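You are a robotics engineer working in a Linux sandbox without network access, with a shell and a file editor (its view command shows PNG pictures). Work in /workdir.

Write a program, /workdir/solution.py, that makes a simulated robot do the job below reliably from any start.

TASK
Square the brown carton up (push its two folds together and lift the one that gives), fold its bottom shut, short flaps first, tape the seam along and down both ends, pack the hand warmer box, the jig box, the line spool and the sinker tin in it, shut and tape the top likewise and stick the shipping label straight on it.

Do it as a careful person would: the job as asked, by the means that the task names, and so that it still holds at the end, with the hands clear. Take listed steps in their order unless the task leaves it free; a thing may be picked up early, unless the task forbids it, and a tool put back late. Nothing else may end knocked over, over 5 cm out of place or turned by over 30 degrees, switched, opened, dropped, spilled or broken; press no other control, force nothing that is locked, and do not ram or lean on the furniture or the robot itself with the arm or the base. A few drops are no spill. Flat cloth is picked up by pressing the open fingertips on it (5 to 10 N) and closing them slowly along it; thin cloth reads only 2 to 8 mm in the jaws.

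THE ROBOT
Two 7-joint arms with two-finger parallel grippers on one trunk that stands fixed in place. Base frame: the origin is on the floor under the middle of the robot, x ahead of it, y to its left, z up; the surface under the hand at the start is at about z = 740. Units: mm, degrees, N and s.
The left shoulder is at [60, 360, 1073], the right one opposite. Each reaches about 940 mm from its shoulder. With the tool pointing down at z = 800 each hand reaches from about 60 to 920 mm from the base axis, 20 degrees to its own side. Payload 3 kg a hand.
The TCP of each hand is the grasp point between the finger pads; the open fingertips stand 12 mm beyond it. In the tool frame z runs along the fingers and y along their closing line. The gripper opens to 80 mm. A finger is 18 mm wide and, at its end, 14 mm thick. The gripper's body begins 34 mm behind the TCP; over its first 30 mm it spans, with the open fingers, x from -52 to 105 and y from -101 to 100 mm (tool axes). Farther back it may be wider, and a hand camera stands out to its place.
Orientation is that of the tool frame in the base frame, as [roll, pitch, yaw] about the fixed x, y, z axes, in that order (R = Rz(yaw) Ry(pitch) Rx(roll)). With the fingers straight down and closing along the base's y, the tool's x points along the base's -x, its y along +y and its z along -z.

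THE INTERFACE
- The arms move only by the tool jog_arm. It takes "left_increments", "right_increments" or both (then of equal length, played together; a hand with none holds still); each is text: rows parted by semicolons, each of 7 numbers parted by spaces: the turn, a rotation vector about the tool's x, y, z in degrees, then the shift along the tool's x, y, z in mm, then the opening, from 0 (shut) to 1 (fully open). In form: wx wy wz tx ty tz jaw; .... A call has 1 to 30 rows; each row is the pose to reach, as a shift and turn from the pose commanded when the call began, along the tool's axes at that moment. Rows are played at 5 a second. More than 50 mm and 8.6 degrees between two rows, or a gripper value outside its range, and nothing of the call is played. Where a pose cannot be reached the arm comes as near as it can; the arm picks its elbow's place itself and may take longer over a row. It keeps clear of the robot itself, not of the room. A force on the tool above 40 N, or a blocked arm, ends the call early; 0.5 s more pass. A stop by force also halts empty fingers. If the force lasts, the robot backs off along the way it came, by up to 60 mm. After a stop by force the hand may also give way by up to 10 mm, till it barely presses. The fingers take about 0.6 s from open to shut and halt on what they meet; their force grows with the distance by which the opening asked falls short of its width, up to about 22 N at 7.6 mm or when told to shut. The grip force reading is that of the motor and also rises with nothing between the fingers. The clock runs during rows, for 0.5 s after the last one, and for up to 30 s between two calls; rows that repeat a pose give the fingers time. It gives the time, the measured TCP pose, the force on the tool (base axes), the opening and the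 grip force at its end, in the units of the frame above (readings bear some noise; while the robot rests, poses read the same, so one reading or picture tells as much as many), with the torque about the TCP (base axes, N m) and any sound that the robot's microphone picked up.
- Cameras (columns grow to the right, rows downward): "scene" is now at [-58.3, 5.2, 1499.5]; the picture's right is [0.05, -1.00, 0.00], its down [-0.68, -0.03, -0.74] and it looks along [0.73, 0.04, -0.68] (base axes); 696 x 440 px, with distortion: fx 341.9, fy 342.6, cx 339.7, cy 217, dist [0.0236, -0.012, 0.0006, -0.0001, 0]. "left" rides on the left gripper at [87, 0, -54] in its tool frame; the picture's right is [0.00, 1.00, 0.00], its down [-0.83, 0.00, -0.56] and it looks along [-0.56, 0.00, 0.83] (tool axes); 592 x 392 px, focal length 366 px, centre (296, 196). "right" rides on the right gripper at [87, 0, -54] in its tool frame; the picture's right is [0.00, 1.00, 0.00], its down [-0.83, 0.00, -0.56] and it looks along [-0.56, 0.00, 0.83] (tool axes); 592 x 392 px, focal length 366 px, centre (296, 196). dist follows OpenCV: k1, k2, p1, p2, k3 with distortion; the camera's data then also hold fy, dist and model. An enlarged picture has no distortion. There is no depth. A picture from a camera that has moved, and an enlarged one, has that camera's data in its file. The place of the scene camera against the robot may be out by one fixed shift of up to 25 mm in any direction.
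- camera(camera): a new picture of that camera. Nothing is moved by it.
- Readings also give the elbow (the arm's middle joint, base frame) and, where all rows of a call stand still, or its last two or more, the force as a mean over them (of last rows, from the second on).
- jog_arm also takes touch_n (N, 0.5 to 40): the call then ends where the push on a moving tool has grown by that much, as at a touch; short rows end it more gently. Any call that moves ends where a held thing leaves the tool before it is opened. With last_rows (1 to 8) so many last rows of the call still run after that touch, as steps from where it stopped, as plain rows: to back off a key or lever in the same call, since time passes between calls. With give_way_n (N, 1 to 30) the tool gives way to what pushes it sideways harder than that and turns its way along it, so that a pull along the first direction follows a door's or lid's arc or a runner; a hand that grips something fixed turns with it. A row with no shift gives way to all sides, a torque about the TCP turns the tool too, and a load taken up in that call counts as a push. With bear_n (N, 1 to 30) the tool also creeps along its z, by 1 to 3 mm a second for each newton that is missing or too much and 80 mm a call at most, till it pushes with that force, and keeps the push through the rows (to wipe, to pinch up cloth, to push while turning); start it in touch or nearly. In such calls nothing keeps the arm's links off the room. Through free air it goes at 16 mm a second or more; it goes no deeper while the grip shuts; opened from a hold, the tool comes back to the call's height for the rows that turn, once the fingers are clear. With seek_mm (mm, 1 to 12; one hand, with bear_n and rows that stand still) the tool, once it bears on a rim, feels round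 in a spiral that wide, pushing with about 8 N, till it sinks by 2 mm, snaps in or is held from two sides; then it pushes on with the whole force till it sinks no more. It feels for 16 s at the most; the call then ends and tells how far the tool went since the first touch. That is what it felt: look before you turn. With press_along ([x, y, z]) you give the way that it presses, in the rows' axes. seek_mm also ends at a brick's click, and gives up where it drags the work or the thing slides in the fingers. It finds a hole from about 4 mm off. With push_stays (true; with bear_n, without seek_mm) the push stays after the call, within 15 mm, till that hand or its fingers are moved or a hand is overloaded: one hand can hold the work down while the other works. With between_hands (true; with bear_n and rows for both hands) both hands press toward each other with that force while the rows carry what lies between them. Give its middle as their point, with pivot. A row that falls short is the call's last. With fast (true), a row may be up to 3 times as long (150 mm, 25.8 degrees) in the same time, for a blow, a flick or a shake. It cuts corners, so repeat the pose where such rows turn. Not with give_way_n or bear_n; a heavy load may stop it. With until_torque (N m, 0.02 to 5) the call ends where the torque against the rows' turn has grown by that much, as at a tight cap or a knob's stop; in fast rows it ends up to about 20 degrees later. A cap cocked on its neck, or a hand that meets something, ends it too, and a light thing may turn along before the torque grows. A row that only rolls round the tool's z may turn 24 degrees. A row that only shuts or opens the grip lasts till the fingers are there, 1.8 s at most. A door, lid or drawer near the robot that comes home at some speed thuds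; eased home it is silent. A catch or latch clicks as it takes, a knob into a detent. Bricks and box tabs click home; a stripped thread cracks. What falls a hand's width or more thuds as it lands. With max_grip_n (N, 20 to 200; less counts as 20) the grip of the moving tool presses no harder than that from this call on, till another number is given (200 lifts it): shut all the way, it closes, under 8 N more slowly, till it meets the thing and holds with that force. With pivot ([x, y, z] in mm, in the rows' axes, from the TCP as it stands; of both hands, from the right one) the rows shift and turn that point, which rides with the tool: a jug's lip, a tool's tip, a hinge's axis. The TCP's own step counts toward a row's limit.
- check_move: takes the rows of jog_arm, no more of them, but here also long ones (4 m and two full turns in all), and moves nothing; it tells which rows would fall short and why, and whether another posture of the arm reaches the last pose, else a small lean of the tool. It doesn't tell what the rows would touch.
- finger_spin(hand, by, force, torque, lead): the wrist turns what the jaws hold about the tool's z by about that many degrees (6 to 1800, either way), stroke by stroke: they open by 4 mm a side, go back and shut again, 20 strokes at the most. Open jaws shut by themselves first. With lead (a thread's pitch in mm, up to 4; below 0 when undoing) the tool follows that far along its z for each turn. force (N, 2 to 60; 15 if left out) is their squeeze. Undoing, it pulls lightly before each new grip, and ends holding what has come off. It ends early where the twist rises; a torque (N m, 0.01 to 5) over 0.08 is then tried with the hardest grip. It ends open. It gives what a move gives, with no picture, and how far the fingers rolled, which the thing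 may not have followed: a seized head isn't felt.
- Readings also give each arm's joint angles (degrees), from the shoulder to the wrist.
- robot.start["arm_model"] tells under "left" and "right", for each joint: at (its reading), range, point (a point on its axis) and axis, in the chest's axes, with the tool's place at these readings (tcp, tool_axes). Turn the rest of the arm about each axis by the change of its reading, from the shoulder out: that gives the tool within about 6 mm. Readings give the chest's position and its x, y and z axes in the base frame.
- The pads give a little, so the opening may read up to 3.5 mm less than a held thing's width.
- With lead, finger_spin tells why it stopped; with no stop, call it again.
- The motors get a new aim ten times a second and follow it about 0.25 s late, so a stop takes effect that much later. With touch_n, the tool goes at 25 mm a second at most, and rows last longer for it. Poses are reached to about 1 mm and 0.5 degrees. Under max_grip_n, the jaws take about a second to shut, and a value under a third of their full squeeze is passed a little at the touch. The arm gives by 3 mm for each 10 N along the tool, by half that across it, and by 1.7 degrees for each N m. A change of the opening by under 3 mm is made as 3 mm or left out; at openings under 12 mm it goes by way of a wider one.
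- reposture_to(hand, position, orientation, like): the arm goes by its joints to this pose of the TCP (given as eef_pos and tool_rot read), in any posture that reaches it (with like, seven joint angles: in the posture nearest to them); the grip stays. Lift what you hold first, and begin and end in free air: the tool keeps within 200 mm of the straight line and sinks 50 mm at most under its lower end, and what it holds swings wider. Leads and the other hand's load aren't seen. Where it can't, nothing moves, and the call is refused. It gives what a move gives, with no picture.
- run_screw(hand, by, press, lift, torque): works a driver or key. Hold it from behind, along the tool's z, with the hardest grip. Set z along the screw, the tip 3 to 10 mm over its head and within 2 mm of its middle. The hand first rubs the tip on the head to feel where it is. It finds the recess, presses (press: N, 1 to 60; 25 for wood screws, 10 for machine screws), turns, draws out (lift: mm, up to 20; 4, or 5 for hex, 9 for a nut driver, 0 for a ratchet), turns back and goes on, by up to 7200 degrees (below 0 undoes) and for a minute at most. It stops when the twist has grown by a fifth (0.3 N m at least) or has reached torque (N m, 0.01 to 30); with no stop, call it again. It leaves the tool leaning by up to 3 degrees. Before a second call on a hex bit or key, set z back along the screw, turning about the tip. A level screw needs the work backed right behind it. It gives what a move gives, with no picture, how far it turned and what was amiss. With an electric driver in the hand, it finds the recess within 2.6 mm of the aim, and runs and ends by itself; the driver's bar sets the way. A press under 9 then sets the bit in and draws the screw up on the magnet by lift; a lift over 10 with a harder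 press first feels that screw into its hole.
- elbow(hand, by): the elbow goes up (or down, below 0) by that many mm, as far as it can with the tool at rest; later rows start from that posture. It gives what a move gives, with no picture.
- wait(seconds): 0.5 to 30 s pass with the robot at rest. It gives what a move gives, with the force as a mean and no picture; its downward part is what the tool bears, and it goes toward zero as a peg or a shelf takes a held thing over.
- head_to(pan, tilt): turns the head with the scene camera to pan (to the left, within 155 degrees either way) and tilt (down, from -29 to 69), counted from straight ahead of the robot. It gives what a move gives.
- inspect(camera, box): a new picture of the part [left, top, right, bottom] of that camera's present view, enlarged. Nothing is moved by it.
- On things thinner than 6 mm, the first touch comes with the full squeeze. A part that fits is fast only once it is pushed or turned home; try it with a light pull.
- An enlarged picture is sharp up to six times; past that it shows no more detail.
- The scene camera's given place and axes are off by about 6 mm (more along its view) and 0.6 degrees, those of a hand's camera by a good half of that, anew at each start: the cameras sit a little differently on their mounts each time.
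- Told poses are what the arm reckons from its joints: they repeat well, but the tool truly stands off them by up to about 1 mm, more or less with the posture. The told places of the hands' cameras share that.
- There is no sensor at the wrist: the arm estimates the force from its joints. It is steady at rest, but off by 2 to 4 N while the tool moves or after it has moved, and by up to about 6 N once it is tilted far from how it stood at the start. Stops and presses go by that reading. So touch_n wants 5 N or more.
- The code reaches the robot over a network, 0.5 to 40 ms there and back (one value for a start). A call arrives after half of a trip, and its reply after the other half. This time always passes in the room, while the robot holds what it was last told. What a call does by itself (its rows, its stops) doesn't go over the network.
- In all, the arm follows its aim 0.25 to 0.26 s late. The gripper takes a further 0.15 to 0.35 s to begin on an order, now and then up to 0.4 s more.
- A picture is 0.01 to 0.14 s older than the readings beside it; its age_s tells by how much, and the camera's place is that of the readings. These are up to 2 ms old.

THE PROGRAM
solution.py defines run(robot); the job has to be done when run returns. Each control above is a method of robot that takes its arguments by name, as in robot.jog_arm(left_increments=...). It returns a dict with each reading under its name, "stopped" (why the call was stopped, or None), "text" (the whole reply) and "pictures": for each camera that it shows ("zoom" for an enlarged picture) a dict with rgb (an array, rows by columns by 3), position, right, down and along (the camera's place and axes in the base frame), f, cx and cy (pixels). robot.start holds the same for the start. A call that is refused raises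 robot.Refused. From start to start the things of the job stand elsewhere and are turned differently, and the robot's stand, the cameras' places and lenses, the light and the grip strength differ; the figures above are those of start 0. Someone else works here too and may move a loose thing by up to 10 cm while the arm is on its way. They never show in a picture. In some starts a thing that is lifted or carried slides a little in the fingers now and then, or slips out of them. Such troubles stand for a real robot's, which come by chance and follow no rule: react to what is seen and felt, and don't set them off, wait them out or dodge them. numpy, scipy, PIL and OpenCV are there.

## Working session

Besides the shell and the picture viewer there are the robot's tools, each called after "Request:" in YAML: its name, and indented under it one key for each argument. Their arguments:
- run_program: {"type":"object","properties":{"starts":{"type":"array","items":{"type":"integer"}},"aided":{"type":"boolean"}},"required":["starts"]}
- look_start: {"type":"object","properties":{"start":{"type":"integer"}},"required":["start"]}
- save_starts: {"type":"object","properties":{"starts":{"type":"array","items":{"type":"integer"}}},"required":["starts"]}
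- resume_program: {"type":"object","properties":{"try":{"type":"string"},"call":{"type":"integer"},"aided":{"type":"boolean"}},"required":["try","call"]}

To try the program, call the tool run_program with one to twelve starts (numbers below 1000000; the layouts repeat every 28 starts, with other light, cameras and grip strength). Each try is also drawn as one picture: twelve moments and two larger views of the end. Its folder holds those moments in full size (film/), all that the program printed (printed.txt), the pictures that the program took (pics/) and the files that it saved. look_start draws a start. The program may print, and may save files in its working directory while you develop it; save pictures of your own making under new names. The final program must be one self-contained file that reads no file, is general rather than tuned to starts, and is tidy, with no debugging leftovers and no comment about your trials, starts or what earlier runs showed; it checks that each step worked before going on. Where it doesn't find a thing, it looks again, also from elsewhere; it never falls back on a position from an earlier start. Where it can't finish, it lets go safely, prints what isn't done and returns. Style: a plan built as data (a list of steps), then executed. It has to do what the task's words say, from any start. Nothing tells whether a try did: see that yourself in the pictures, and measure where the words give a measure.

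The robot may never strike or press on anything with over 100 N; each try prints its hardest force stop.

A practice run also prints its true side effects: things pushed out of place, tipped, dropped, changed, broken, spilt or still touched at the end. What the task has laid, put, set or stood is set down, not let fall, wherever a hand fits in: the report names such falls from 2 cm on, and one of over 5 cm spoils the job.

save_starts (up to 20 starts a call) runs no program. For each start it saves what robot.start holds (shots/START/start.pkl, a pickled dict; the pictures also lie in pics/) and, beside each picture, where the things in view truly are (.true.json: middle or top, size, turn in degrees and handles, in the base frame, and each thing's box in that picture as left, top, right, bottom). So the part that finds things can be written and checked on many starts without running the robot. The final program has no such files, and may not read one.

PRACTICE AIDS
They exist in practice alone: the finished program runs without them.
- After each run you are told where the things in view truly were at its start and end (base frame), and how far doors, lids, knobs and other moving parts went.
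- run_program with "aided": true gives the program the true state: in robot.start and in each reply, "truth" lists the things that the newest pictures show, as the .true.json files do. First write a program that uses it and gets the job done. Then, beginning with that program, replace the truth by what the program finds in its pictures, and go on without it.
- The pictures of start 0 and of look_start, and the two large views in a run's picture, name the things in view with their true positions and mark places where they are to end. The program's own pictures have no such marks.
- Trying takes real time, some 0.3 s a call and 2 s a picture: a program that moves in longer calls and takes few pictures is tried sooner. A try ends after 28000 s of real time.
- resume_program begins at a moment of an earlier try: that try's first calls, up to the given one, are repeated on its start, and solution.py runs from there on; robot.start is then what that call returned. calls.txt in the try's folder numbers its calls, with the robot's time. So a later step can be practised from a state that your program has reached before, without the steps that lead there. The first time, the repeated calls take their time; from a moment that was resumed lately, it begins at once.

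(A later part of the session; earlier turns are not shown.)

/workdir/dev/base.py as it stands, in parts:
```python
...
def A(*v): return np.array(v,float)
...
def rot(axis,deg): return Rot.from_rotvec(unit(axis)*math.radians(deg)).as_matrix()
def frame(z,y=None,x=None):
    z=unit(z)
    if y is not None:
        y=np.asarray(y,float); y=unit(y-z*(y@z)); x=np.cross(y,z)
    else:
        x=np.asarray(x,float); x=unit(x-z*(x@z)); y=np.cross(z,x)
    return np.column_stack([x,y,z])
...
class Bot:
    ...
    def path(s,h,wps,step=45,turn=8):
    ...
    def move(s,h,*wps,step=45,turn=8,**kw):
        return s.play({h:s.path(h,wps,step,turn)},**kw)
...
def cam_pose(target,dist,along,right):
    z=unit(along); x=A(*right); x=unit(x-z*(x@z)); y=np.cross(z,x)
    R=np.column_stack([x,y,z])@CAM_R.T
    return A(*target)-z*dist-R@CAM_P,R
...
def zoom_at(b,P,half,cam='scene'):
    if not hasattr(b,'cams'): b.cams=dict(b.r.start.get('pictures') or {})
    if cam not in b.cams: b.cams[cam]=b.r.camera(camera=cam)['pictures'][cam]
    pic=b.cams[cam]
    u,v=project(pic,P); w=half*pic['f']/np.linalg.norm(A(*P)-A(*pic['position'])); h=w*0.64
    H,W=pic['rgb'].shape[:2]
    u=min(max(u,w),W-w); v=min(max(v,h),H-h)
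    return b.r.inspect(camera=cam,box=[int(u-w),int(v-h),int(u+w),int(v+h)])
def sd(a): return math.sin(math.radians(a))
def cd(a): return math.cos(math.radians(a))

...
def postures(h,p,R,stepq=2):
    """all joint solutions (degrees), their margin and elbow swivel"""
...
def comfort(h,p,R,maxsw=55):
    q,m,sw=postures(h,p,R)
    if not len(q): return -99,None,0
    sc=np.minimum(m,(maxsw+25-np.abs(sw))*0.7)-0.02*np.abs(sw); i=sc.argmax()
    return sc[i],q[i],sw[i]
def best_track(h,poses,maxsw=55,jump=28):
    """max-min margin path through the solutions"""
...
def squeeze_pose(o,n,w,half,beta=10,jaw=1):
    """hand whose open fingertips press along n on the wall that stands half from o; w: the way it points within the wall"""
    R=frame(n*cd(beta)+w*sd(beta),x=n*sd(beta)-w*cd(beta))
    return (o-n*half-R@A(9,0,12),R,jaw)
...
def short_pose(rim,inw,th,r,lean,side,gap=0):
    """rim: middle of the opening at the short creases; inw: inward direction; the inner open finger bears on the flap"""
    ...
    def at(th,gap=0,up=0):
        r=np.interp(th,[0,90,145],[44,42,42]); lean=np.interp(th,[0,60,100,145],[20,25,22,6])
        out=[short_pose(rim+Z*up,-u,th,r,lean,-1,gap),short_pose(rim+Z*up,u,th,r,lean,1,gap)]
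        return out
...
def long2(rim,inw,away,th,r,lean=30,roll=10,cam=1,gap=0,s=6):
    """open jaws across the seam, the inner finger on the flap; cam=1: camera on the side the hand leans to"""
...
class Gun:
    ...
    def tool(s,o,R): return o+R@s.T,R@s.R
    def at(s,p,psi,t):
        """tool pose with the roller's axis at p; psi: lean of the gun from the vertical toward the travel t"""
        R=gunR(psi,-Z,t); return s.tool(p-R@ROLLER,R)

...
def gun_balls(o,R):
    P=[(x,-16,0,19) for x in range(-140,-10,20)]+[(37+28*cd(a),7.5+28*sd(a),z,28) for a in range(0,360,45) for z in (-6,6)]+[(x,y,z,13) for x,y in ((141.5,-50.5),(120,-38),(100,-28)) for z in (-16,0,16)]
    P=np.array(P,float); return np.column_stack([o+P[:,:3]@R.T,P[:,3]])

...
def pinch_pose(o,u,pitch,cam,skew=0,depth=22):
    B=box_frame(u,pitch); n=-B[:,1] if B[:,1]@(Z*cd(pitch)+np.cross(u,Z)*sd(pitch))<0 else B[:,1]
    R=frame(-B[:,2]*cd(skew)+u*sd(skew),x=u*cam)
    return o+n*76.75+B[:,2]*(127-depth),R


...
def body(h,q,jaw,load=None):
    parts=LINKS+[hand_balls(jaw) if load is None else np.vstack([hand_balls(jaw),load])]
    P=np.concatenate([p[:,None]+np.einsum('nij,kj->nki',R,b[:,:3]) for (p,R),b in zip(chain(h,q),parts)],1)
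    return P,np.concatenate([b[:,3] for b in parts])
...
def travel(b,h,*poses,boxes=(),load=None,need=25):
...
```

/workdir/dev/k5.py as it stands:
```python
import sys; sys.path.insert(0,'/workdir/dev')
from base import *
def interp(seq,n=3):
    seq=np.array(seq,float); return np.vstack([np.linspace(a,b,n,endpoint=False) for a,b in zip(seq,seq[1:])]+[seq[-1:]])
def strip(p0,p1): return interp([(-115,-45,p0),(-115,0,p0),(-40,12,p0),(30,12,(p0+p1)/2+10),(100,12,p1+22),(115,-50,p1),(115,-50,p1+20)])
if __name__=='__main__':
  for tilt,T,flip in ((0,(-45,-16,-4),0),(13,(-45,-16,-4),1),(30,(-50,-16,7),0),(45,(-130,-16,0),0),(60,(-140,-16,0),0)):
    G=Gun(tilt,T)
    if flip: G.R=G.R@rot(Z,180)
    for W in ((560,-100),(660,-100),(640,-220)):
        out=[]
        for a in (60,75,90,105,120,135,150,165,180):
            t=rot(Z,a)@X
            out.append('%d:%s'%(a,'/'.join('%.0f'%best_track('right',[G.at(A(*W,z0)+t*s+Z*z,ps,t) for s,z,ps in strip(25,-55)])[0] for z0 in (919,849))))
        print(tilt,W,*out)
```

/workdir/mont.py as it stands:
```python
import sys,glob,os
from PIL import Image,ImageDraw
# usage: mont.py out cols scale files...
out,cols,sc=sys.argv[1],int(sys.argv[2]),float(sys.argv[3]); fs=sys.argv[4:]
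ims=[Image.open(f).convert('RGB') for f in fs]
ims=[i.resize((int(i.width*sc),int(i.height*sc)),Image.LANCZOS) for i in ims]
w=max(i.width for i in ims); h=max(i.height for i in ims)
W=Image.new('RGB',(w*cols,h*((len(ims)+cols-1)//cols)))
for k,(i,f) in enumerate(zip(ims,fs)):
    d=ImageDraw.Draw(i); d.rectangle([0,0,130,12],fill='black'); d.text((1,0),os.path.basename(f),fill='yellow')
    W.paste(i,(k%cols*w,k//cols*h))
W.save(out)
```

Request:
resume_program:
  try: "037_start6"
  call: 67
  aided: true

```text
start 6: the program ran to its end; ended at 235 s after 56 calls; force stops 0; side effects: parcel gun is still touched; picture: runs/040_start6/film.png
truly, at the start (base frame, mm): hand warmer box middle [706.0, 147.0, 757.0], turned -56.0 degrees; brown carton inside top [655.0, -125.0, 818.0], turned -90.0 degrees; jig box middle [605.0, 282.0, 753.0], turned 141.0 degrees; line spool middle [577.0, 178.0, 752.0], turned -171.0 degrees; sinker tin middle [710.0, 272.0, 754.0], turned -8.0 degrees; shipping label middle [851.0, 89.0, 815.0], turned -100.0 degrees; brown carton back bottom flap middle [611.0, -275.0, 751.0], turned to 0.0 degrees (shut 90.0, open 0.0); brown carton front bottom flap middle [611.0, -125.0, 742.0], turned to 0.0 degrees (shut 90.0, open 0.0); brown carton left bottom flap middle [615.0, -100.0, 748.0], turned to 0.0 degrees (shut 90.0, open 0.0); brown carton back wall middle [700.0, -275.0, 751.0], turned to 178.0 degrees (shut 90.0, open 0.0); brown carton left wall middle [700.0, -100.0, 748.0], turned to 2.0 degrees (shut 90.0, open 0.0); brown carton back top flap middle [789.0, -275.0, 751.0], turned to 0.0 degrees (shut 90.0, open 0.0); brown carton left top flap middle [785.0, -100.0, 748.0], turned to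 0.0 degrees (shut 90.0, open 0.0); brown carton front top flap middle [789.0, -125.0, 742.0], turned to 0.0 degrees (shut 90.0, open 0.0); blue tape gun middle [749.0, -461.0, 769.0], turned 6.0 degrees
truly, at the end (base frame, mm): brown carton middle [571.0, -151.0, 866.0], turned -65.0 degrees; hand warmer box middle [706.0, 171.0, 757.0], turned -57.0 degrees; jig box middle [605.0, 282.0, 753.0], turned 141.0 degrees; line spool middle [577.0, 178.0, 752.0], turned -171.0 degrees; sinker tin middle [710.0, 272.0, 754.0], turned -8.0 degrees; shipping label middle [851.0, 90.0, 815.0], turned -101.0 degrees; blue tape gun middle [557.0, 65.0, 1146.0], turned -65.0 degrees; brown carton left bottom flap middle [613.0, -63.0, 913.0], turned to 90.0 degrees (shut 90.0, open 0.0); brown carton left wall middle [597.0, -28.0, 866.0], turned to 88.7 degrees (shut 90.0, open 0.0); brown carton front bottom flap middle [605.0, -135.0, 917.0], turned to 90.3 degrees (shut 90.0, open 0.0); brown carton back bottom flap middle [676.0, -105.0, 917.0], turned to 90.3 degrees (shut 90.0, open 0.0); brown carton right bottom flap middle [669.0, -177.0, 913.0], turned to 90.1 degrees (shut 90.0, open 0.0); brown carton left top flap middle [597.0, -28.0, 782.0], turned to 1.0 degrees (shut 90.0, open 0.0)
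truly, parts that move: brown carton back bottom flap turns from 90 (shut) to 0 (open) degrees: 0 at the start, 0 to 90.3 on the way, 90.3 at the end; brown carton front bottom flap turns from 90 (shut) to 0 (open) degrees: 0 at the start, 0 to 90.3 on the way, 90.3 at the end; brown carton left bottom flap turns from 90 (shut) to 0 (open) degrees: 0 at the start, 0 to 90.1 on the way, 90 at the end; brown carton back wall turns from 90 (shut) to 0 (open) degrees: 178 at the start, 91.3 to 178 on the way, 91.3 at the end; brown carton left wall turns from 90 (shut) to 0 (open) degrees: 2 at the start, 2 to 88.7 on the way, 88.7 at the end; brown carton back top flap turns from 90 (shut) to 0 (open) degrees: 0 at the start, 0 to 0 on the way, 0 at the end; brown carton left top flap turns from 90 (shut) to 0 (open) degrees: 0 at the start, 0 to 1.1 on the way, 1 at the end; brown carton front top flap turns from 90 (shut) to 0 (open) degrees: 0 at the start, 0 to 0.7 on the way, 0.6 at the end
61. 1049.]
travel r 12 gap 64/25 0 [-80.  59.  91. 118. -82.  20.  29.]
near ro -130.3 -44.9 F 1.9 -3.6 T-0.03 L 1 16 bbf=90.3 bw=91.4 c=568,-143,866/-65/90 fbf=90.3 lbf=90 ltf=1.1 lw=88.6 rbf=90 rw=88.6 [ -73.   54.   79.  119. -106.   10.   54.]
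-120 ro -120.5 -45.1 F 3.0 -3.6 T-0.17 L 1 16
-116 ro -116.4 -45.6 F 2.6 -4.6 T-0.04 L 2 16
-112 ro -114.4 -45.8 F 0.5 -4.3 T-0.24 L 2 16
-109 ro -114.0 -46.1 F -1.9 -4.3 T-0.69 L 2 16
-30 ro -113.8 -31.0 F -0.8 -5.2 T-0.87 L 2 16 rip
-15 ro -113.8 -16.1 F -0.4 -5.8 T-0.65 L 2 16
0 ro -112.5 0.0 F -1.6 -2.4 T-0.47 L 2 16 rip bbf=90.3 bw=91.3 c=568,-143,866/-65/90 fbf=90.3 lbf=90 lw=88.7 rbf=90 rw=88.7 [-76.  50.  85. 121. -98.  13.  51.]
arc ro -108.7 4.9 F 0.8 -2.1 T-0.15 L 2 16
arc ro -106.2 7.6 F 2.0 -4.9 T-0.07 L 2 16
arc ro -105.0 9.2 F 1.1 -3.9 T-0.29 L 2 16
-85 ro -91.8 12.8 F 1.5 -2.3 T0.24 L 1 16 rip
-65 ro -61.9 12.1 F -0.2 2.5 T0.20 L 2 16 rip
-50 ro -46.9 12.0 F 0.9 4.7 T0.17 L 2 16 rip bbf=90.3 bw=91.3 c=568,-143,866/-65/90 fbf=90.3 lbf=90.1 lw=88.7 rbf=90.1 rw=88.7 [ -74.   48.   89.  124. -103.   15.   62.]
left off ro -46.4 12.0 F 1.6 5.5 T0.21 L -1 0 bbf=90.3 bw=91.3 c=567,-143,866/-65/90 fbf=90.3 lbf=90.1 lw=88.7 rbf=90.1 rw=88.7 [ -74.   48.   89.  124. -102.   15.   62.]
0 ro 2.4 12.1 F 1.4 9.0 T0.02 L 1 -1 rip
40 ro 39.7 11.6 F 0.6 9.8 T-0.56 L 1 -1 rip, rip
70 ro 67.8 10.9 F 2.3 6.1 T-0.52 L 1 -1 rip
100 ro 98.4 10.3 F 1.1 3.9 T-0.62 L 0 -1 rip bbf=90.3 c=566,-140,868/-65/90 fbf=90.3 lbf=90.1 lw=88.7 rbf=90.1 rw=88.7 [ -35.   20.   86.  124. -106.   52.   73.]
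arc ro 110.3 7.7 F 2.5 -6.2 T0.10 L 0 -1
arc ro 113.3 4.5 F 1.8 -5.6 T0.13 L 0 -0
arc ro 115.3 -0.8 F 2.0 -4.8 T0.18 L 0 -0 bbf=90.3 bw=91.3 c=568,-144,866/-65/90 fbf=90.3 lbf=90 lw=88.7 rbf=90.1 rw=88.7 [ -16.   24.   74.  121. -108.   64.   70.]
-25 ro 114.6 -25.4 F 2.7 -3.4 T0.08 L 1 1
-50 ro 114.5 -50.7 F 1.8 -4.5 T0.25 L 0 2 bbf=90.3 bw=91.3 c=569,-147,866/-65/90 fbf=90.3 in=639,-114,911/-65 lbf=90 lw=88.7 rbf=90.1 [   0.   34.   63.  119. -117.   78.   68.]
-45 ro 114.1 -50.3 F 3.0 -5.2 T0.04 L 0 2
-40 ro 114.5 -49.9 F 2.9 -4.3 T-0.02 L 0 2
-35 ro 114.8 -50.2 F 2.4 -5.0 T0.01 L 1 2
-30 ro 114.5 -50.4 F 3.0 -4.4 T0.08 L 1 2
off ro 148.5 -49.9 F 1.6 -5.1 T0.09 L 0 2 bbf=90.3 bw=91.3 c=571,-151,866/-65/90 fbf=90.3 lbf=90 lw=88.7 rbf=90.1 rw=88.7 [ -22.   27.   76.  123. -111.   56.   81.]
up ro 169.5 79.2 F 2.9 -5.4 T0.03 L 1 1 snap bbf=90.3 c=571,-151,866/-65/90 fbf=90.3 lbf=90 lw=88.7 rbf=90.1 [-35.  21.  93. 116. -95.  55.  66.]
```

```bash
cd /workdir; tail -1 runs/040_start6/calls.txt; cat > dev/e2.py <<'EOF'
def views(b,top,t,boxes=()):
    f=np.cross(t,Z)
    for h,tg,d,al,rt in (('left',top+t*103-Z*30,230,-t-Z*0.7,f),('left',top,330,-Z+f*0.3,-t),('right',top-t*103-Z*30,230,t-Z*0.7,-f)):
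        if h=='right' and b.jaw['right']==0: continue
        best=max((cam_pose(tg,d,al,A(*rt)*s) for s in (1,-1)),key=lambda p:comfort(h,*p)[0])
        travel(b,h,best,boxes=boxes); b.r.camera(camera=h)
def run(robot):
    b=Bot(robot); top=A(639,-118,919); t=rot(Z,115)@X; b.jaw['right']=0
    boxes=[(top-Z*90,rot(Z,114.5),A(104,79,90)),(A(876,85,778),rot(Z,-100),A(60,60,38))]
    G=Gun(32,(-48,-16,8)); load=gun_balls(-G.R.T@G.T,G.R.T)
    p,R=G.tool(A(749,-461,769),rot(Z,6))
    b.move('right',(b.cmd['right'][0]+Z*60,),(b.cmd['right'][0]+Z*60-t*300,)); zoom_at(b,top,170)
    travel(b,'right',(p+Z*250,R),(p+Z*100,R),(p,R),boxes=boxes,load=load)
    b.move('right',(p+Z*20,),step=25); b.move('right',(p,),step=4); b.move('right',(None,None,0.6),(None,),(None,)); b.move('right',(p+Z*200,))
    views(b,top,t,boxes)
EOF
cat dev/base.py dev/e2.py > solution.py
```

```text
123 234.8 s inspect
```

Request:
resume_program:
  try: "040_start6"
  call: 123
  aided: true

```text
start 6: the program ran to its end; ended at 268 s after 20 calls; force stops 0; side effects: none; picture: runs/041_start6/film.png
truly, at the start (base frame, mm): hand warmer box middle [706.0, 147.0, 757.0], turned -56.0 degrees; brown carton inside top [655.0, -125.0, 818.0], turned -90.0 degrees; jig box middle [605.0, 282.0, 753.0], turned 141.0 degrees; line spool middle [577.0, 178.0, 752.0], turned -171.0 degrees; sinker tin middle [710.0, 272.0, 754.0], turned -8.0 degrees; shipping label middle [851.0, 89.0, 815.0], turned -100.0 degrees; brown carton back bottom flap middle [611.0, -275.0, 751.0], turned to 0.0 degrees (shut 90.0, open 0.0); brown carton front bottom flap middle [611.0, -125.0, 742.0], turned to 0.0 degrees (shut 90.0, open 0.0); brown carton left bottom flap middle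 [615.0, -100.0, 748.0], turned to 0.0 degrees (shut 90.0, open 0.0); brown carton back wall middle [700.0, -275.0, 751.0], turned to 178.0 degrees (shut 90.0, open 0.0); brown carton left wall middle [700.0, -100.0, 748.0], turned to 2.0 degrees (shut 90.0, open 0.0); brown carton back top flap middle [789.0, -275.0, 751.0], turned to 0.0 degrees (shut 90.0, open 0.0); brown carton left top flap middle [785.0, -100.0, 748.0], turned to 0.0 degrees (shut 90.0, open 0.0); brown carton front top flap middle [789.0, -125.0, 742.0], turned to 0.0 degrees (shut 90.0, open 0.0); blue tape gun middle [749.0, -461.0, 769.0], turned 6.0 degrees
truly, at the end (base frame, mm): brown carton middle [571.0, -151.0, 866.0], turned -65.0 degrees; hand warmer box middle [706.0, 171.0, 757.0], turned -57.0 degrees; brown carton inside top [640.0, -118.0, 911.0], turned -65.0 degrees; jig box middle [605.0, 282.0, 753.0], turned 141.0 degrees; line spool middle [577.0, 178.0, 752.0], turned -171.0 degrees; sinker tin middle [710.0, 272.0, 754.0], turned -8.0 degrees; shipping label middle [851.0, 90.0, 815.0], turned -101.0 degrees; brown carton right bottom flap middle [669.0, -177.0, 913.0], turned to 90.1 degrees (shut 90.0, open 0.0); brown carton right wall middle [685.0, -212.0, 866.0], turned to 88.7 degrees (shut 90.0, open 0.0); brown carton back bottom flap middle [676.0, -105.0, 917.0], turned to 90.3 degrees (shut 90.0, open 0.0); brown carton front bottom flap middle [605.0, -135.0, 917.0], turned to 90.3 degrees (shut 90.0, open 0.0); brown carton right top flap middle [684.0, -212.0, 782.0], turned to 0.0 degrees (shut 90.0, open 0.0); brown carton back wall middle [711.0, -88.0, 866.0], turned to 91.3 degrees (shut 90.0, open 0.0); brown carton left bottom flap middle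 [613.0, -63.0, 913.0], turned to 90.0 degrees (shut 90.0, open 0.0); blue tape gun middle [750.0, -460.0, 769.0], turned 6.0 degrees; brown carton back top flap middle [710.0, -89.0, 778.0], turned to 1.1 degrees (shut 90.0, open 0.0)
truly, parts that move: brown carton back bottom flap turns from 90 (shut) to 0 (open) degrees: 0 at the start, 0 to 90.3 on the way, 90.3 at the end; brown carton front bottom flap turns from 90 (shut) to 0 (open) degrees: 0 at the start, 0 to 90.3 on the way, 90.3 at the end; brown carton left bottom flap turns from 90 (shut) to 0 (open) degrees: 0 at the start, 0 to 90.1 on the way, 90 at the end; brown carton back wall turns from 90 (shut) to 0 (open) degrees: 178 at the start, 91.3 to 178 on the way, 91.3 at the end; brown carton left wall turns from 90 (shut) to 0 (open) degrees: 2 at the start, 2 to 88.7 on the way, 88.7 at the end; brown carton back top flap turns from 90 (shut) to 0 (open) degrees: 0 at the start, 0 to 1.1 on the way, 1.1 at the end; brown carton left top flap turns from 90 (shut) to 0 (open) degrees: 0 at the start, 0 to 1.1 on the way, 1 at the end; brown carton front top flap turns from 90 (shut) to 0 (open) degrees: 0 at the start, 0 to 0.7 on the way, 0.6 at the end
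travel r 27 gap 126/25 0 [ -81.   34.   72.  120.  -48.   24. -167.]
travel l 47 gap -24/-27 0 [-83. -13. 112. 127.  41.  37. -65.]
travel l 55 gap -52/-55 0 [ 62.  24.  -4.  85. -52.  72. -79.]
travel r 55 gap -27/-30 0 [  -1.   29.    2.   88.   19.   73. -121.]
```

```bash
cd /workdir; python mont.py /tmp/m.png 2 1 $(ls runs/041_start6/pics/*.png | tail -4)
```

```text
(no output)
```

View /tmp/m.png

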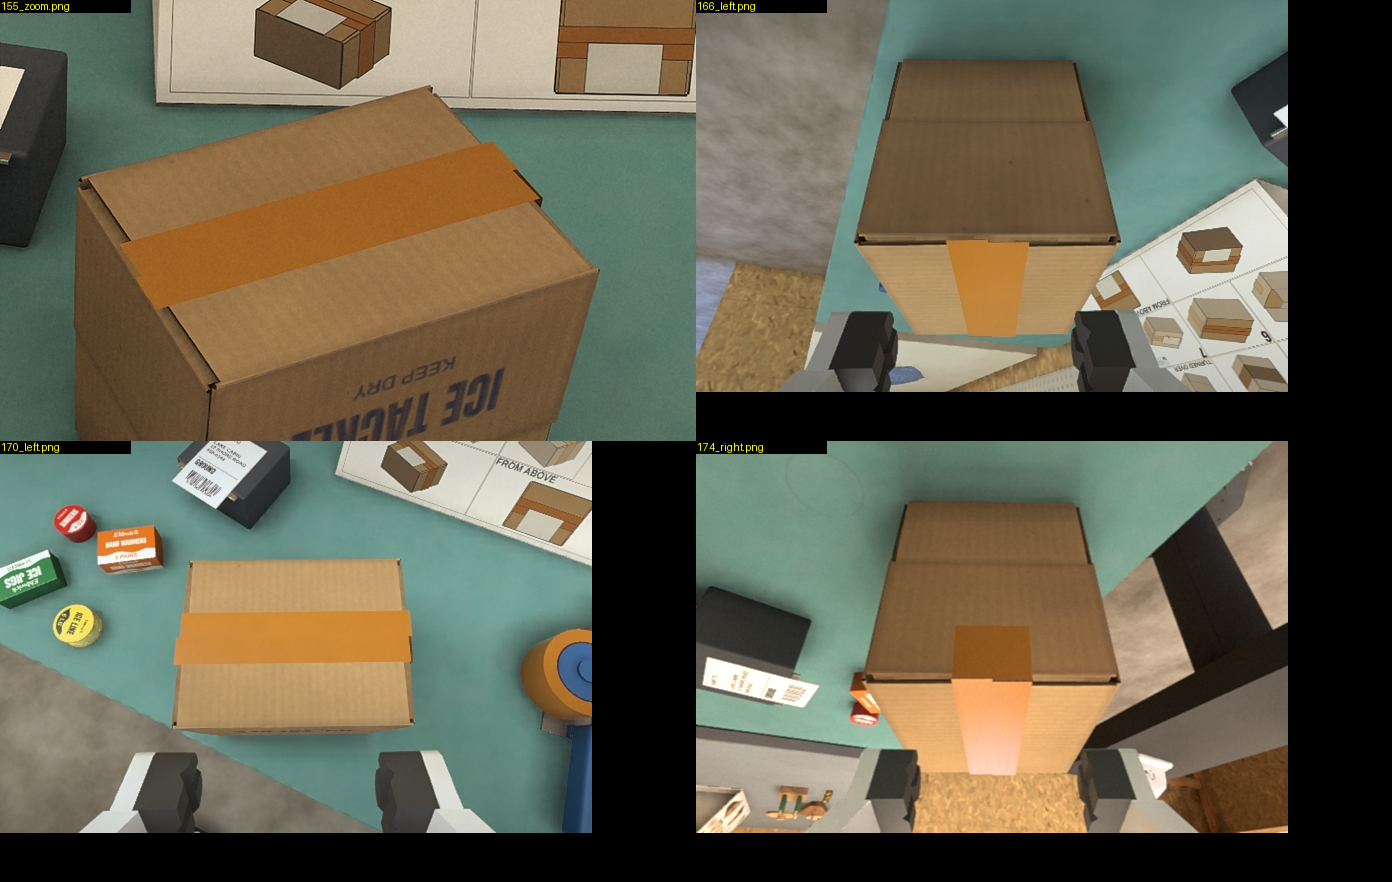

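```bash
cd /workdir; cat > dev/k8.py <<'EOF'
import sys; sys.path.insert(0,'/workdir/dev')
from base import *
from k5 import interp
G=Gun(32,(-48,-16,8)); load=gun_balls(-G.R.T@G.T,G.R.T)
def hold(top,t,s,lean,sidelean,yaw,off=0):
    f=np.cross(t,Z); z=-Z*cd(lean)-t*sd(lean); z=z*cd(sidelean)-f*sd(sidelean)
    R=frame(z,x=rot(Z,yaw)@t); return top+t*s+f*off-R@A(0,0,12)+Z*2,R
def strip(p0,p1): return interp([(-115,-45,p0),(-115,0,p0),(-50,12,p0),(20,12,-25),(95,12,p1),(115,0,p1),(115,-45,p1)])
if __name__=='__main__':
 for W in ((560,-100),(660,-100),(620,-200)):
  for a in (95,110,125):
    t=rot(Z,a)@X; out=[]
    for z0 in (919,849):
      top=A(*W,z0)
      for p1 in (-55,-70,-82):
        m,qs=best_track('right',[G.at(top+t*s+Z*z,ps,t) for s,z,ps in strip(3,p1)])
        if m<-20: out.append('%d: --'%p1); continue
        P,r=body('right',qs[[12,15,18]],0,load); other=(P.reshape(-1,3),np.tile(r,3)); low=(P[...,2]-r).min()-740
        best=(-999,)
        for s in (-50,0):
          for lean,sl in ((0,0),(12,0),(-12,0),(0,12)):
            for yaw in (0,60,-60,180):
                q,ml,sw=postures('left',*hold(top,t,s,lean,sl,yaw),4); k=(ml>12)&(np.abs(sw)<60)
                if not k.any(): continue
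                PL,rl=body('left',q[k],0.2); PL=PL+0
                D=np.sqrt(np.maximum((PL*PL).sum(-1)[...,None]+(other[0]**2).sum(-1)-2*PL@other[0].T,0)); g=(D-rl[:,None]-other[1]).min((-1,-2))
                i=g.argmax()
                if g[i]>best[0]: best=(g[i],s,lean,sl,yaw,sw[k][i])
        out.append('%d: m%.0f low%.0f g%.0f %s'%(p1,m,low,best[0],','.join('%.0f'%v for v in best[1:])))
    print(W,a,' | '.join(out))
EOF
time python dev/k8.py
```

```text
(560, -100) 95 -55: m22 low121 g-14 0,-12,0,60,40 | -70: m22 low121 g25 0,0,0,60,33 | -82: m22 low96 g40 -50,12,0,-60,38 | -55: m18 low51 g4 0,-12,0,-60,38 | -70: m18 low51 g27 0,0,12,60,21 | -82: m18 low26 g53 0,0,0,180,48
(560, -100) 110 -55: m26 low121 g4 0,-12,0,60,19 | -70: m26 low121 g34 0,-12,0,-60,40 | -82: m26 low96 g64 0,-12,0,180,39 | -55: m20 low51 g18 0,-12,0,-60,19 | -70: m20 low51 g53 0,-12,0,180,47 | -82: m20 low26 g76 -50,0,0,180,36
(560, -100) 125 -55: m14 low121 g28 0,-12,0,-60,37 | -70: m14 low121 g59 0,-12,0,180,18 | -82: m14 low96 g77 -50,0,0,180,18 | -55: m18 low51 g36 0,-12,0,180,33 | -70: m18 low51 g67 0,-12,0,180,17 | -82: m18 low26 g84 -50,0,0,180,17
(660, -100) 95 -55: m24 low121 g-57 0,0,0,0,59 | -70: m24 low121 g-6 0,12,0,60,22 | -82: m24 low96 g27 0,0,0,60,22 | -55: m20 low51 g-48 0,0,0,60,54 | -70: m20 low51 g3 0,0,0,0,40 | -82: m20 low26 g30 0,0,0,60,29
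(660, -100) 110 -55: m24 low121 g-39 0,0,0,0,24 | -70: m24 low121 g5 0,0,0,0,7 | -82: m24 low96 g27 0,0,0,60,24 | -55: m24 low51 g-27 0,0,0,0,22 | -70: m24 low51 g24 0,0,0,60,22 | -82: m24 low26 g38 0,0,0,180,43
(660, -100) 125 -55: m19 low121 g-2 0,0,12,-60,46 | -70: m19 low121 g22 0,0,12,60,28 | -82: m19 low96 g48 0,0,0,180,26 | -55: m10 low51 g3 0,0,12,60,50 | -70: m10 low51 g32 0,0,0,180,8 | -82: m10 low26 g53 0,0,0,180,24
(620, -200) 95 -55: m26 low121 g-59 0,0,0,60,56 | -70: m26 low121 g-21 0,12,0,60,9 | -82: m26 low96 g12 0,12,0,60,24 | -55: m20 low51 g-57 0,12,0,-60,-60 | -70: m20 low51 g-16 0,12,0,-60,26 | -82: m20 low26 g12 0,12,0,60,41
(620, -200) 110 -55: m20 low121 g-43 0,12,0,-60,53 | -70: m20 low121 g-8 0,12,0,60,7 | -82: m20 low96 g15 0,12,0,180,30 | -55: m20 low51 g-40 0,12,0,-60,50 | -70: m20 low51 g-8 0,12,0,-60,9 | -82: m20 low26 g15 0,12,0,180,29
(620, -200) 125 -55: m18 low121 g-19 0,0,0,0,45 | -70: m18 low121 g8 0,0,0,0,45 | -82: m18 low96 g36 0,0,0,180,45 | -55: m8 low51 g1 0,0,12,-60,38 | -70: m8 low51 g22 0,0,12,-60,23 | -82: m8 low26 g47 0,0,0,180,25
real	0m5.353s
user	0m4.925s
sys	0m0.493s
```

```bash
cd /workdir; cat > dev/k9.py <<'EOF'
import sys; sys.path.insert(0,'/workdir/dev')
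from base import *
from k8 import hold,strip,G,load
from multiprocessing import Pool
def job(arg):
    W,a=arg; t=rot(Z,a)@X; out=[]
    for z0,p1 in ((919,-55),(919,-72),(849,-55),(849,-72)):
        top=A(*W,z0)
        m,qs=best_track('right',[G.at(top+t*s+Z*z,ps,t) for s,z,ps in strip(-5,p1)])
        if m<-20: out.append('%d: --'%p1); continue
        P,r=body('right',qs[[12,18]],0,load); O=P.reshape(-1,3); ro=np.tile(r,2); isgun=np.tile(np.arange(len(r))>=len(r)-len(load),2); ro=ro-25*isgun
        best=(-999,)
        for s,off in ((-40,0),(0,50),(50,55)):
          for lean,sl in ((0,0),(0,25),(20,25),(20,45),(40,30),(-20,25),(40,45)):
            for yaw in (0,90,-90,180):
                q,ml,sw=postures('left',*hold(top,t,s,lean,sl,yaw,off),5); k=(ml>12)&(np.abs(sw)<60)
                if not k.any(): continue
                PL,rl=body('left',q[k],0)
                if (PL[0,:-8,2]-rl[:-8]).min()<z0+5 and ((PL[0,-60:-10,2]-rl[-60:-10]).min()<z0+3): continue
                D=np.sqrt(np.maximum((PL*PL).sum(-1)[...,None]+(O**2).sum(-1)-2*PL@O.T,0)); g=(D-rl[:,None]-ro).min((-1,-2))
                i=g.argmax()
                if g[i]>best[0]: best=(g[i],s,lean,sl,yaw,sw[k][i])
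        out.append('%d: m%.0f g%.0f %s'%(p1,m,best[0],','.join('%.0f'%v for v in best[1:])))
    return '%s %d '%(W,a)+' | '.join(out)
with Pool(2) as p:
    for l in p.map(job,[(W,a) for W in ((560,-100),(560,0),(640,-100),(640,0),(600,-200)) for a in (105,120,135)]): print(l)
EOF
time OMP_NUM_THREADS=1 python dev/k9.py
```

```text
(560, -100) 105 -55: m28 g41 50,0,25,0,41 | -72: m28 g58 50,0,25,0,53 | -55: m22 g50 50,0,25,-90,55 | -72: m22 g60 50,0,25,0,33
(560, -100) 120 -55: m25 g75 0,0,25,180,54 | -72: m25 g92 0,0,25,180,54 | -55: m22 g75 0,0,25,180,57 | -72: m21 g96 0,0,25,180,57
(560, -100) 135 -55: m16 g81 0,0,25,180,53 | -72: m16 g96 0,0,25,180,20 | -55: m17 g81 0,0,25,180,55 | -72: m17 g97 -40,0,25,180,51
(560, 0) 105 -55: m26 g41 50,0,25,0,49 | -72: m26 g70 -40,0,0,0,10 | -55: m21 g48 50,0,25,90,51 | -72: m21 g76 -40,0,0,180,38
(560, 0) 120 -55: m30 g75 0,0,25,180,50 | -72: m30 g65 0,0,0,180,44 | -55: m24 g75 0,0,25,180,52 | -72: m24 g87 0,0,25,180,52
(560, 0) 135 -55: m20 g78 0,0,25,180,52 | -72: m20 g96 0,0,25,180,36 | -55: m22 g88 -40,-20,25,90,37 | -72: m22 g99 -40,-20,25,90,37
(640, -100) 105 -55: m30 g6 50,20,25,-90,27 | -72: m30 g28 50,0,0,0,6 | -55: m24 g15 50,20,25,90,32 | -72: m24 g30 50,0,0,0,5
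(640, -100) 120 -55: m24 g47 50,0,25,90,47 | -72: m24 g60 50,0,25,0,34 | -55: m24 g52 50,0,25,-90,38 | -72: m24 g60 50,0,25,0,38
(640, -100) 135 -55: m19 g76 0,0,25,180,49 | -72: m19 g96 0,0,25,180,49 | -55: m12 g76 0,0,25,180,53 | -72: m12 g96 0,0,25,180,29
(640, 0) 105 -55: m28 g8 50,20,25,-90,38 | -72: m28 g38 0,0,0,-90,3 | -55: m24 g16 50,20,25,90,41 | -72: m24 g54 0,0,0,0,3
(640, 0) 120 -55: m28 g51 50,0,25,-90,44 | -72: m28 g60 50,0,25,0,55 | -55: m28 g52 50,0,25,-90,36 | -72: m28 g62 0,0,0,180,27
(640, 0) 135 -55: m14 g76 0,0,25,180,56 | -72: m14 g96 0,0,25,180,45 | -55: m19 g76 0,0,25,180,59 | -72: m19 g96 0,0,25,180,38
(600, -200) 105 -55: m27 g11 50,20,25,-90,57 | -72: m27 g40 50,20,25,90,57 | -55: m21 g17 50,20,25,-90,18 | -72: m21 g38 50,20,25,90,50
(600, -200) 120 -55: m18 g52 50,0,25,-90,31 | -72: m18 g60 50,0,25,0,44 | -55: m19 g52 50,0,25,-90,23 | -72: m19 g60 50,0,25,0,23
(600, -200) 135 -55: m18 g78 0,0,25,180,48 | -72: m18 g96 0,0,25,180,33 | -55: m15 g78 0,0,25,180,53 | -72: m15 g96 0,0,25,180,25
real	0m2.908s
user	0m5.101s
sys	0m0.324s
```

```bash
cd /workdir; cat > dev/k10.py <<'EOF'
import sys; sys.path.insert(0,'/workdir/dev')
from base import *
from k8 import hold,strip,G,load
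from multiprocessing import Pool
def gap(ql,qr,jl,jr,ld=None):
    P,r=body('right',qr,jr,ld); O=P.reshape(-1,3); ro=np.tile(r,len(P)); PL,rl=body('left',ql,jl)
    return (np.linalg.norm(PL[0][:,None]-O[None],axis=2)-rl[:,None]-ro).min()
def job(arg):
    W,a=arg; u=t=rot(Z,a)@X; f=np.cross(u,Z); out=[]
    for z0 in (919,847):
        top=A(*W,z0); rim=top-Z*6
        def sh(th,sg,gp=0,up=0): return short_pose(rim+Z*up,-u*sg,th,42,np.interp(th,[0,60,100,145],[20,25,22,6]),-sg,gp)[:2]
        ms=[best_track(h,[sh(0,sg,20,60)]+[sh(th,sg) for th in (0,45,90,145)])[0] for h,sg in (('left',1),('right',-1))]
        ml=[best_track(h,[long2(rim+Z*up,-f*sg,u*sg,th,52,30,10,1,gp)[:2] for th,gp,up in ((0,20,50),(0,0,0),(45,0,0),(90,0,0))])[0] for h,sg in (('left',1),('right',-1))]
        mg,qs=best_track('right',[G.at(top+t*s+Z*z,ps,t) for s,z,ps in strip(-5,-58)])
        h1=hold(top,t,60,10,0,0); h2=hold(top,t,0,0,32,-90,55)
        mh,qh=best_track('left',[h1,(h1[0]/2+h2[0]/2+Z*30,hold(top,t,0,5,16,-45)[1]),h2])
        g=(gap(qh[0],qs[:7],.5,0),gap(qh[2],qs[6:],0,0)) if mg>-20 and mh>-20 else (0,0)
        ps=[pinch_pose(A(W[0]+20,W[1]-60,818.5),Y,0,-1,-20)]+[pinch_pose(A(*W,z0-53+40),rot(Z,90+(a-90)*s)@X,93*s,-1,-20) for s in np.linspace(0,1,10)]
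        out.append('sh %2.0f %2.0f lg %2.0f %2.0f gun %2.0f hold %2.0f g %2.0f %2.0f pin %2.0f'%(*ms,*ml,mg,mh,*g,best_track('right',ps)[0]))
    sq=[]
    for h,n in (('left',-u),('right',u)):
        sq.append(best_track(h,[squeeze_pose(A(*W,z),n,-Z*cd(tt)+f*sd(tt),100,10)[:2] for tt,z in zip(np.linspace(45,-45,7),[890,910,920,920,910,890,860])])[0])
    return '%s %d '%(W,a)+' | '.join(out)+' sq %.0f %.0f'%tuple(sq)
with Pool(2) as p:
    for l in p.map(job,[(W,a) for a in (120,130) for W in ((520,-60),(520,-160),(590,-60),(590,-160),(660,-20),(660,-100),(660,-180))]): print(l)
EOF
time OMP_NUM_THREADS=1 python dev/k10.py
```

```text
(520, -60) 120 sh 26 49 lg 51 24 gun 28 hold -40 g  0  0 pin 25 | sh 25 50 lg 48 20 gun 21 hold -40 g  0  0 pin 25 sq 17 46
(520, -160) 120 sh 35 45 lg 50 21 gun 22 hold -40 g  0  0 pin 12 | sh 35 46 lg 47 18 gun 19 hold -40 g  0  0 pin 14 sq 4 47
(590, -60) 120 sh 35 55 lg 54 34 gun 26 hold -40 g  0  0 pin 33 | sh 34 55 lg 51 32 gun 23 hold -40 g  0  0 pin 33 sq 21 36
(590, -160) 120 sh 44 55 lg 53 32 gun 21 hold -99 g  0  0 pin 21 | sh 42 55 lg 50 30 gun 22 hold -99 g  0  0 pin 24 sq 9 35
(660, -20) 120 sh 43 46 lg 50 47 gun 27 hold -99 g  0  0 pin 19 | sh 42 50 lg 52 45 gun 27 hold -99 g  0  0 pin 27 sq 31 -99
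(660, -100) 120 sh 47 49 lg 40 44 gun 24 hold -99 g  0  0 pin 37 | sh 44 53 lg 43 42 gun 23 hold -99 g  0  0 pin 37 sq 22 -99
(660, -180) 120 sh 47 49 lg 21 44 gun 14 hold -99 g  0  0 pin 29 | sh 44 53 lg 25 41 gun 19 hold -99 g  0  0 pin 30 sq 13 -99
(520, -60) 130 sh 23 54 lg 47 28 gun 22 hold -40 g  0  0 pin 24 | sh 22 54 lg 44 26 gun 21 hold -40 g  0  0 pin 25 sq 2 40
(520, -160) 130 sh 33 49 lg 44 27 gun 14 hold -40 g  0  0 pin 12 | sh 30 49 lg 42 24 gun 17 hold -40 g  0  0 pin 14 sq -6 40
(590, -60) 130 sh 32 55 lg 48 39 gun 21 hold -40 g  0  0 pin 32 | sh 32 55 lg 46 37 gun 21 hold -40 g  0  0 pin 33 sq 4 17
(590, -160) 130 sh 39 55 lg 48 38 gun 13 hold -40 g  0  0 pin 21 | sh 35 55 lg 45 36 gun 17 hold -40 g  0  0 pin 23 sq -6 13
(660, -20) 130 sh 39 25 lg 53 52 gun 18 hold -40 g  0  0 pin 29 | sh 38 32 lg 50 50 gun 21 hold -40 g  0  0 pin 34 sq 14 -99
(660, -100) 130 sh 44 31 lg 52 50 gun 18 hold -99 g  0  0 pin 37 | sh 40 37 lg 49 48 gun 18 hold -99 g  0  0 pin 37 sq 4 -99
(660, -180) 130 sh 44 32 lg 42 50 gun 19 hold -99 g  0  0 pin 29 | sh 41 39 lg 44 47 gun 15 hold -99 g  0  0 pin 30 sq -4 -99
real	0m1.255s
user	0m1.748s
sys	0m0.112s
```

```bash
cd /workdir; cat > dev/k11.py <<'EOF'
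import sys; sys.path.insert(0,'/workdir/dev')
from base import *
from k8 import hold,strip,G,load
from multiprocessing import Pool
import itertools
Ws=((520,-40),(590,-60),(660,-20),(660,-100),(600,-140))
def job(a):
    t=rot(Z,a)@X; R_={}
    for W in Ws:
        top=A(*W,919); m,qs=best_track('right',[G.at(top+t*s+Z*z,ps,t) for s,z,ps in strip(-5,-62)])
        P,r=body('right',qs[[6,8,10,12,18]],0,load); R_[W]=(P,r,m)
    res=[]
    for (s,off),lean,sl,yaw in itertools.product(((0,55),(40,55),(70,55),(20,30)),(0,15,30),(0,12,24,34),(0,45,90,-45,-90,180)):
        worst=[99,999,999,999]
        for W in Ws:
            top=A(*W,919); m,q,sw=comfort('left',*hold(top,t,s,lean,sl,yaw,off))
            worst[0]=min(worst[0],m)
            if m<8: break
            PL,rl=body('left',q,0); P,r,_=R_[W]; g=np.linalg.norm(PL[0][None,:,None]-P[:,None],axis=3)-rl[:,None]-r; n=len(load)
            worst[1]=min(worst[1],g[3:,:,:-n].min()); worst[2]=min(worst[2],g[:,:,:-n].min()); worst[3]=min(worst[3],g[:,:,-n:].min())
        if worst[0]>=8: res.append((np.round(worst).astype(int).tolist(),s,off,lean,sl,yaw))
    o=['a=%d gun margins %s'%(a,[round(v[2]) for v in R_.values()])]
    o+=['  late '+str(r) for r in sorted(res,key=lambda r:-r[0][1])[:3]]+['  early '+str(r) for r in sorted(res,key=lambda r:-min(r[0][2]-30,r[0][3]))[:3]]
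    return '\n'.join(o)
with Pool(2) as p:
    for l in p.map(job,(120,128,135,142)): print(l)
EOF
time OMP_NUM_THREADS=1 python dev/k11.py
```

```text
a=120 gun margins [29, 26, 27, 24, 22]
  late ([9, 75, 54, -27], 70, 55, 15, 34, 180)
  late ([8, 68, 62, -27], 40, 55, 15, 34, 180)
  late ([11, 68, 39, -43], 70, 55, 0, 24, 180)
  early ([44, 40, 40, 21], 70, 55, 30, 34, -90)
  early ([44, 31, 31, 5], 40, 55, 30, 34, -90)
  early ([24, 29, 29, -6], 70, 55, 0, 34, 45)
a=128 gun margins [25, 22, 16, 16, 13]
  late ([13, 102, 63, -30], 70, 55, 0, 34, 180)
  late ([13, 94, 56, -29], 40, 55, 0, 34, 180)
  late ([13, 88, 62, -27], 40, 55, 15, 34, 180)
  early ([44, 55, 54, 22], 70, 55, 30, 34, -90)
  early ([45, 44, 44, 13], 40, 55, 30, 34, -90)
  early ([26, 53, 52, 7], 40, 55, 0, 34, -90)
a=135 gun margins [20, 15, 18, 19, 17]
  late ([17, 118, 56, -29], 40, 55, 0, 34, 180)
  late ([17, 116, 63, -30], 70, 55, 0, 34, 180)
  late ([17, 105, 58, -20], 0, 55, 15, 34, 180)
  early ([41, 55, 54, 22], 70, 55, 30, 34, -90)
  early ([13, 81, 56, 18], 0, 55, 0, 34, -90)
  early ([39, 74, 63, 18], 40, 55, 0, 34, -90)
a=142 gun margins [10, 19, 17, 20, 19]
  late ([21, 135, 60, -27], 0, 55, 0, 34, 180)
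  late ([21, 133, 56, -29], 40, 55, 0, 34, 180)
  late ([24, 121, 53, -35], 0, 55, 0, 24, 180)
  early ([38, 55, 54, 22], 70, 55, 30, 34, -90)
  early ([48, 91, 65, 19], 40, 55, 0, 34, -90)
  early ([31, 105, 58, 18], 0, 55, 0, 34, -90)
real	0m4.871s
user	0m9.114s
sys	0m0.114s
```

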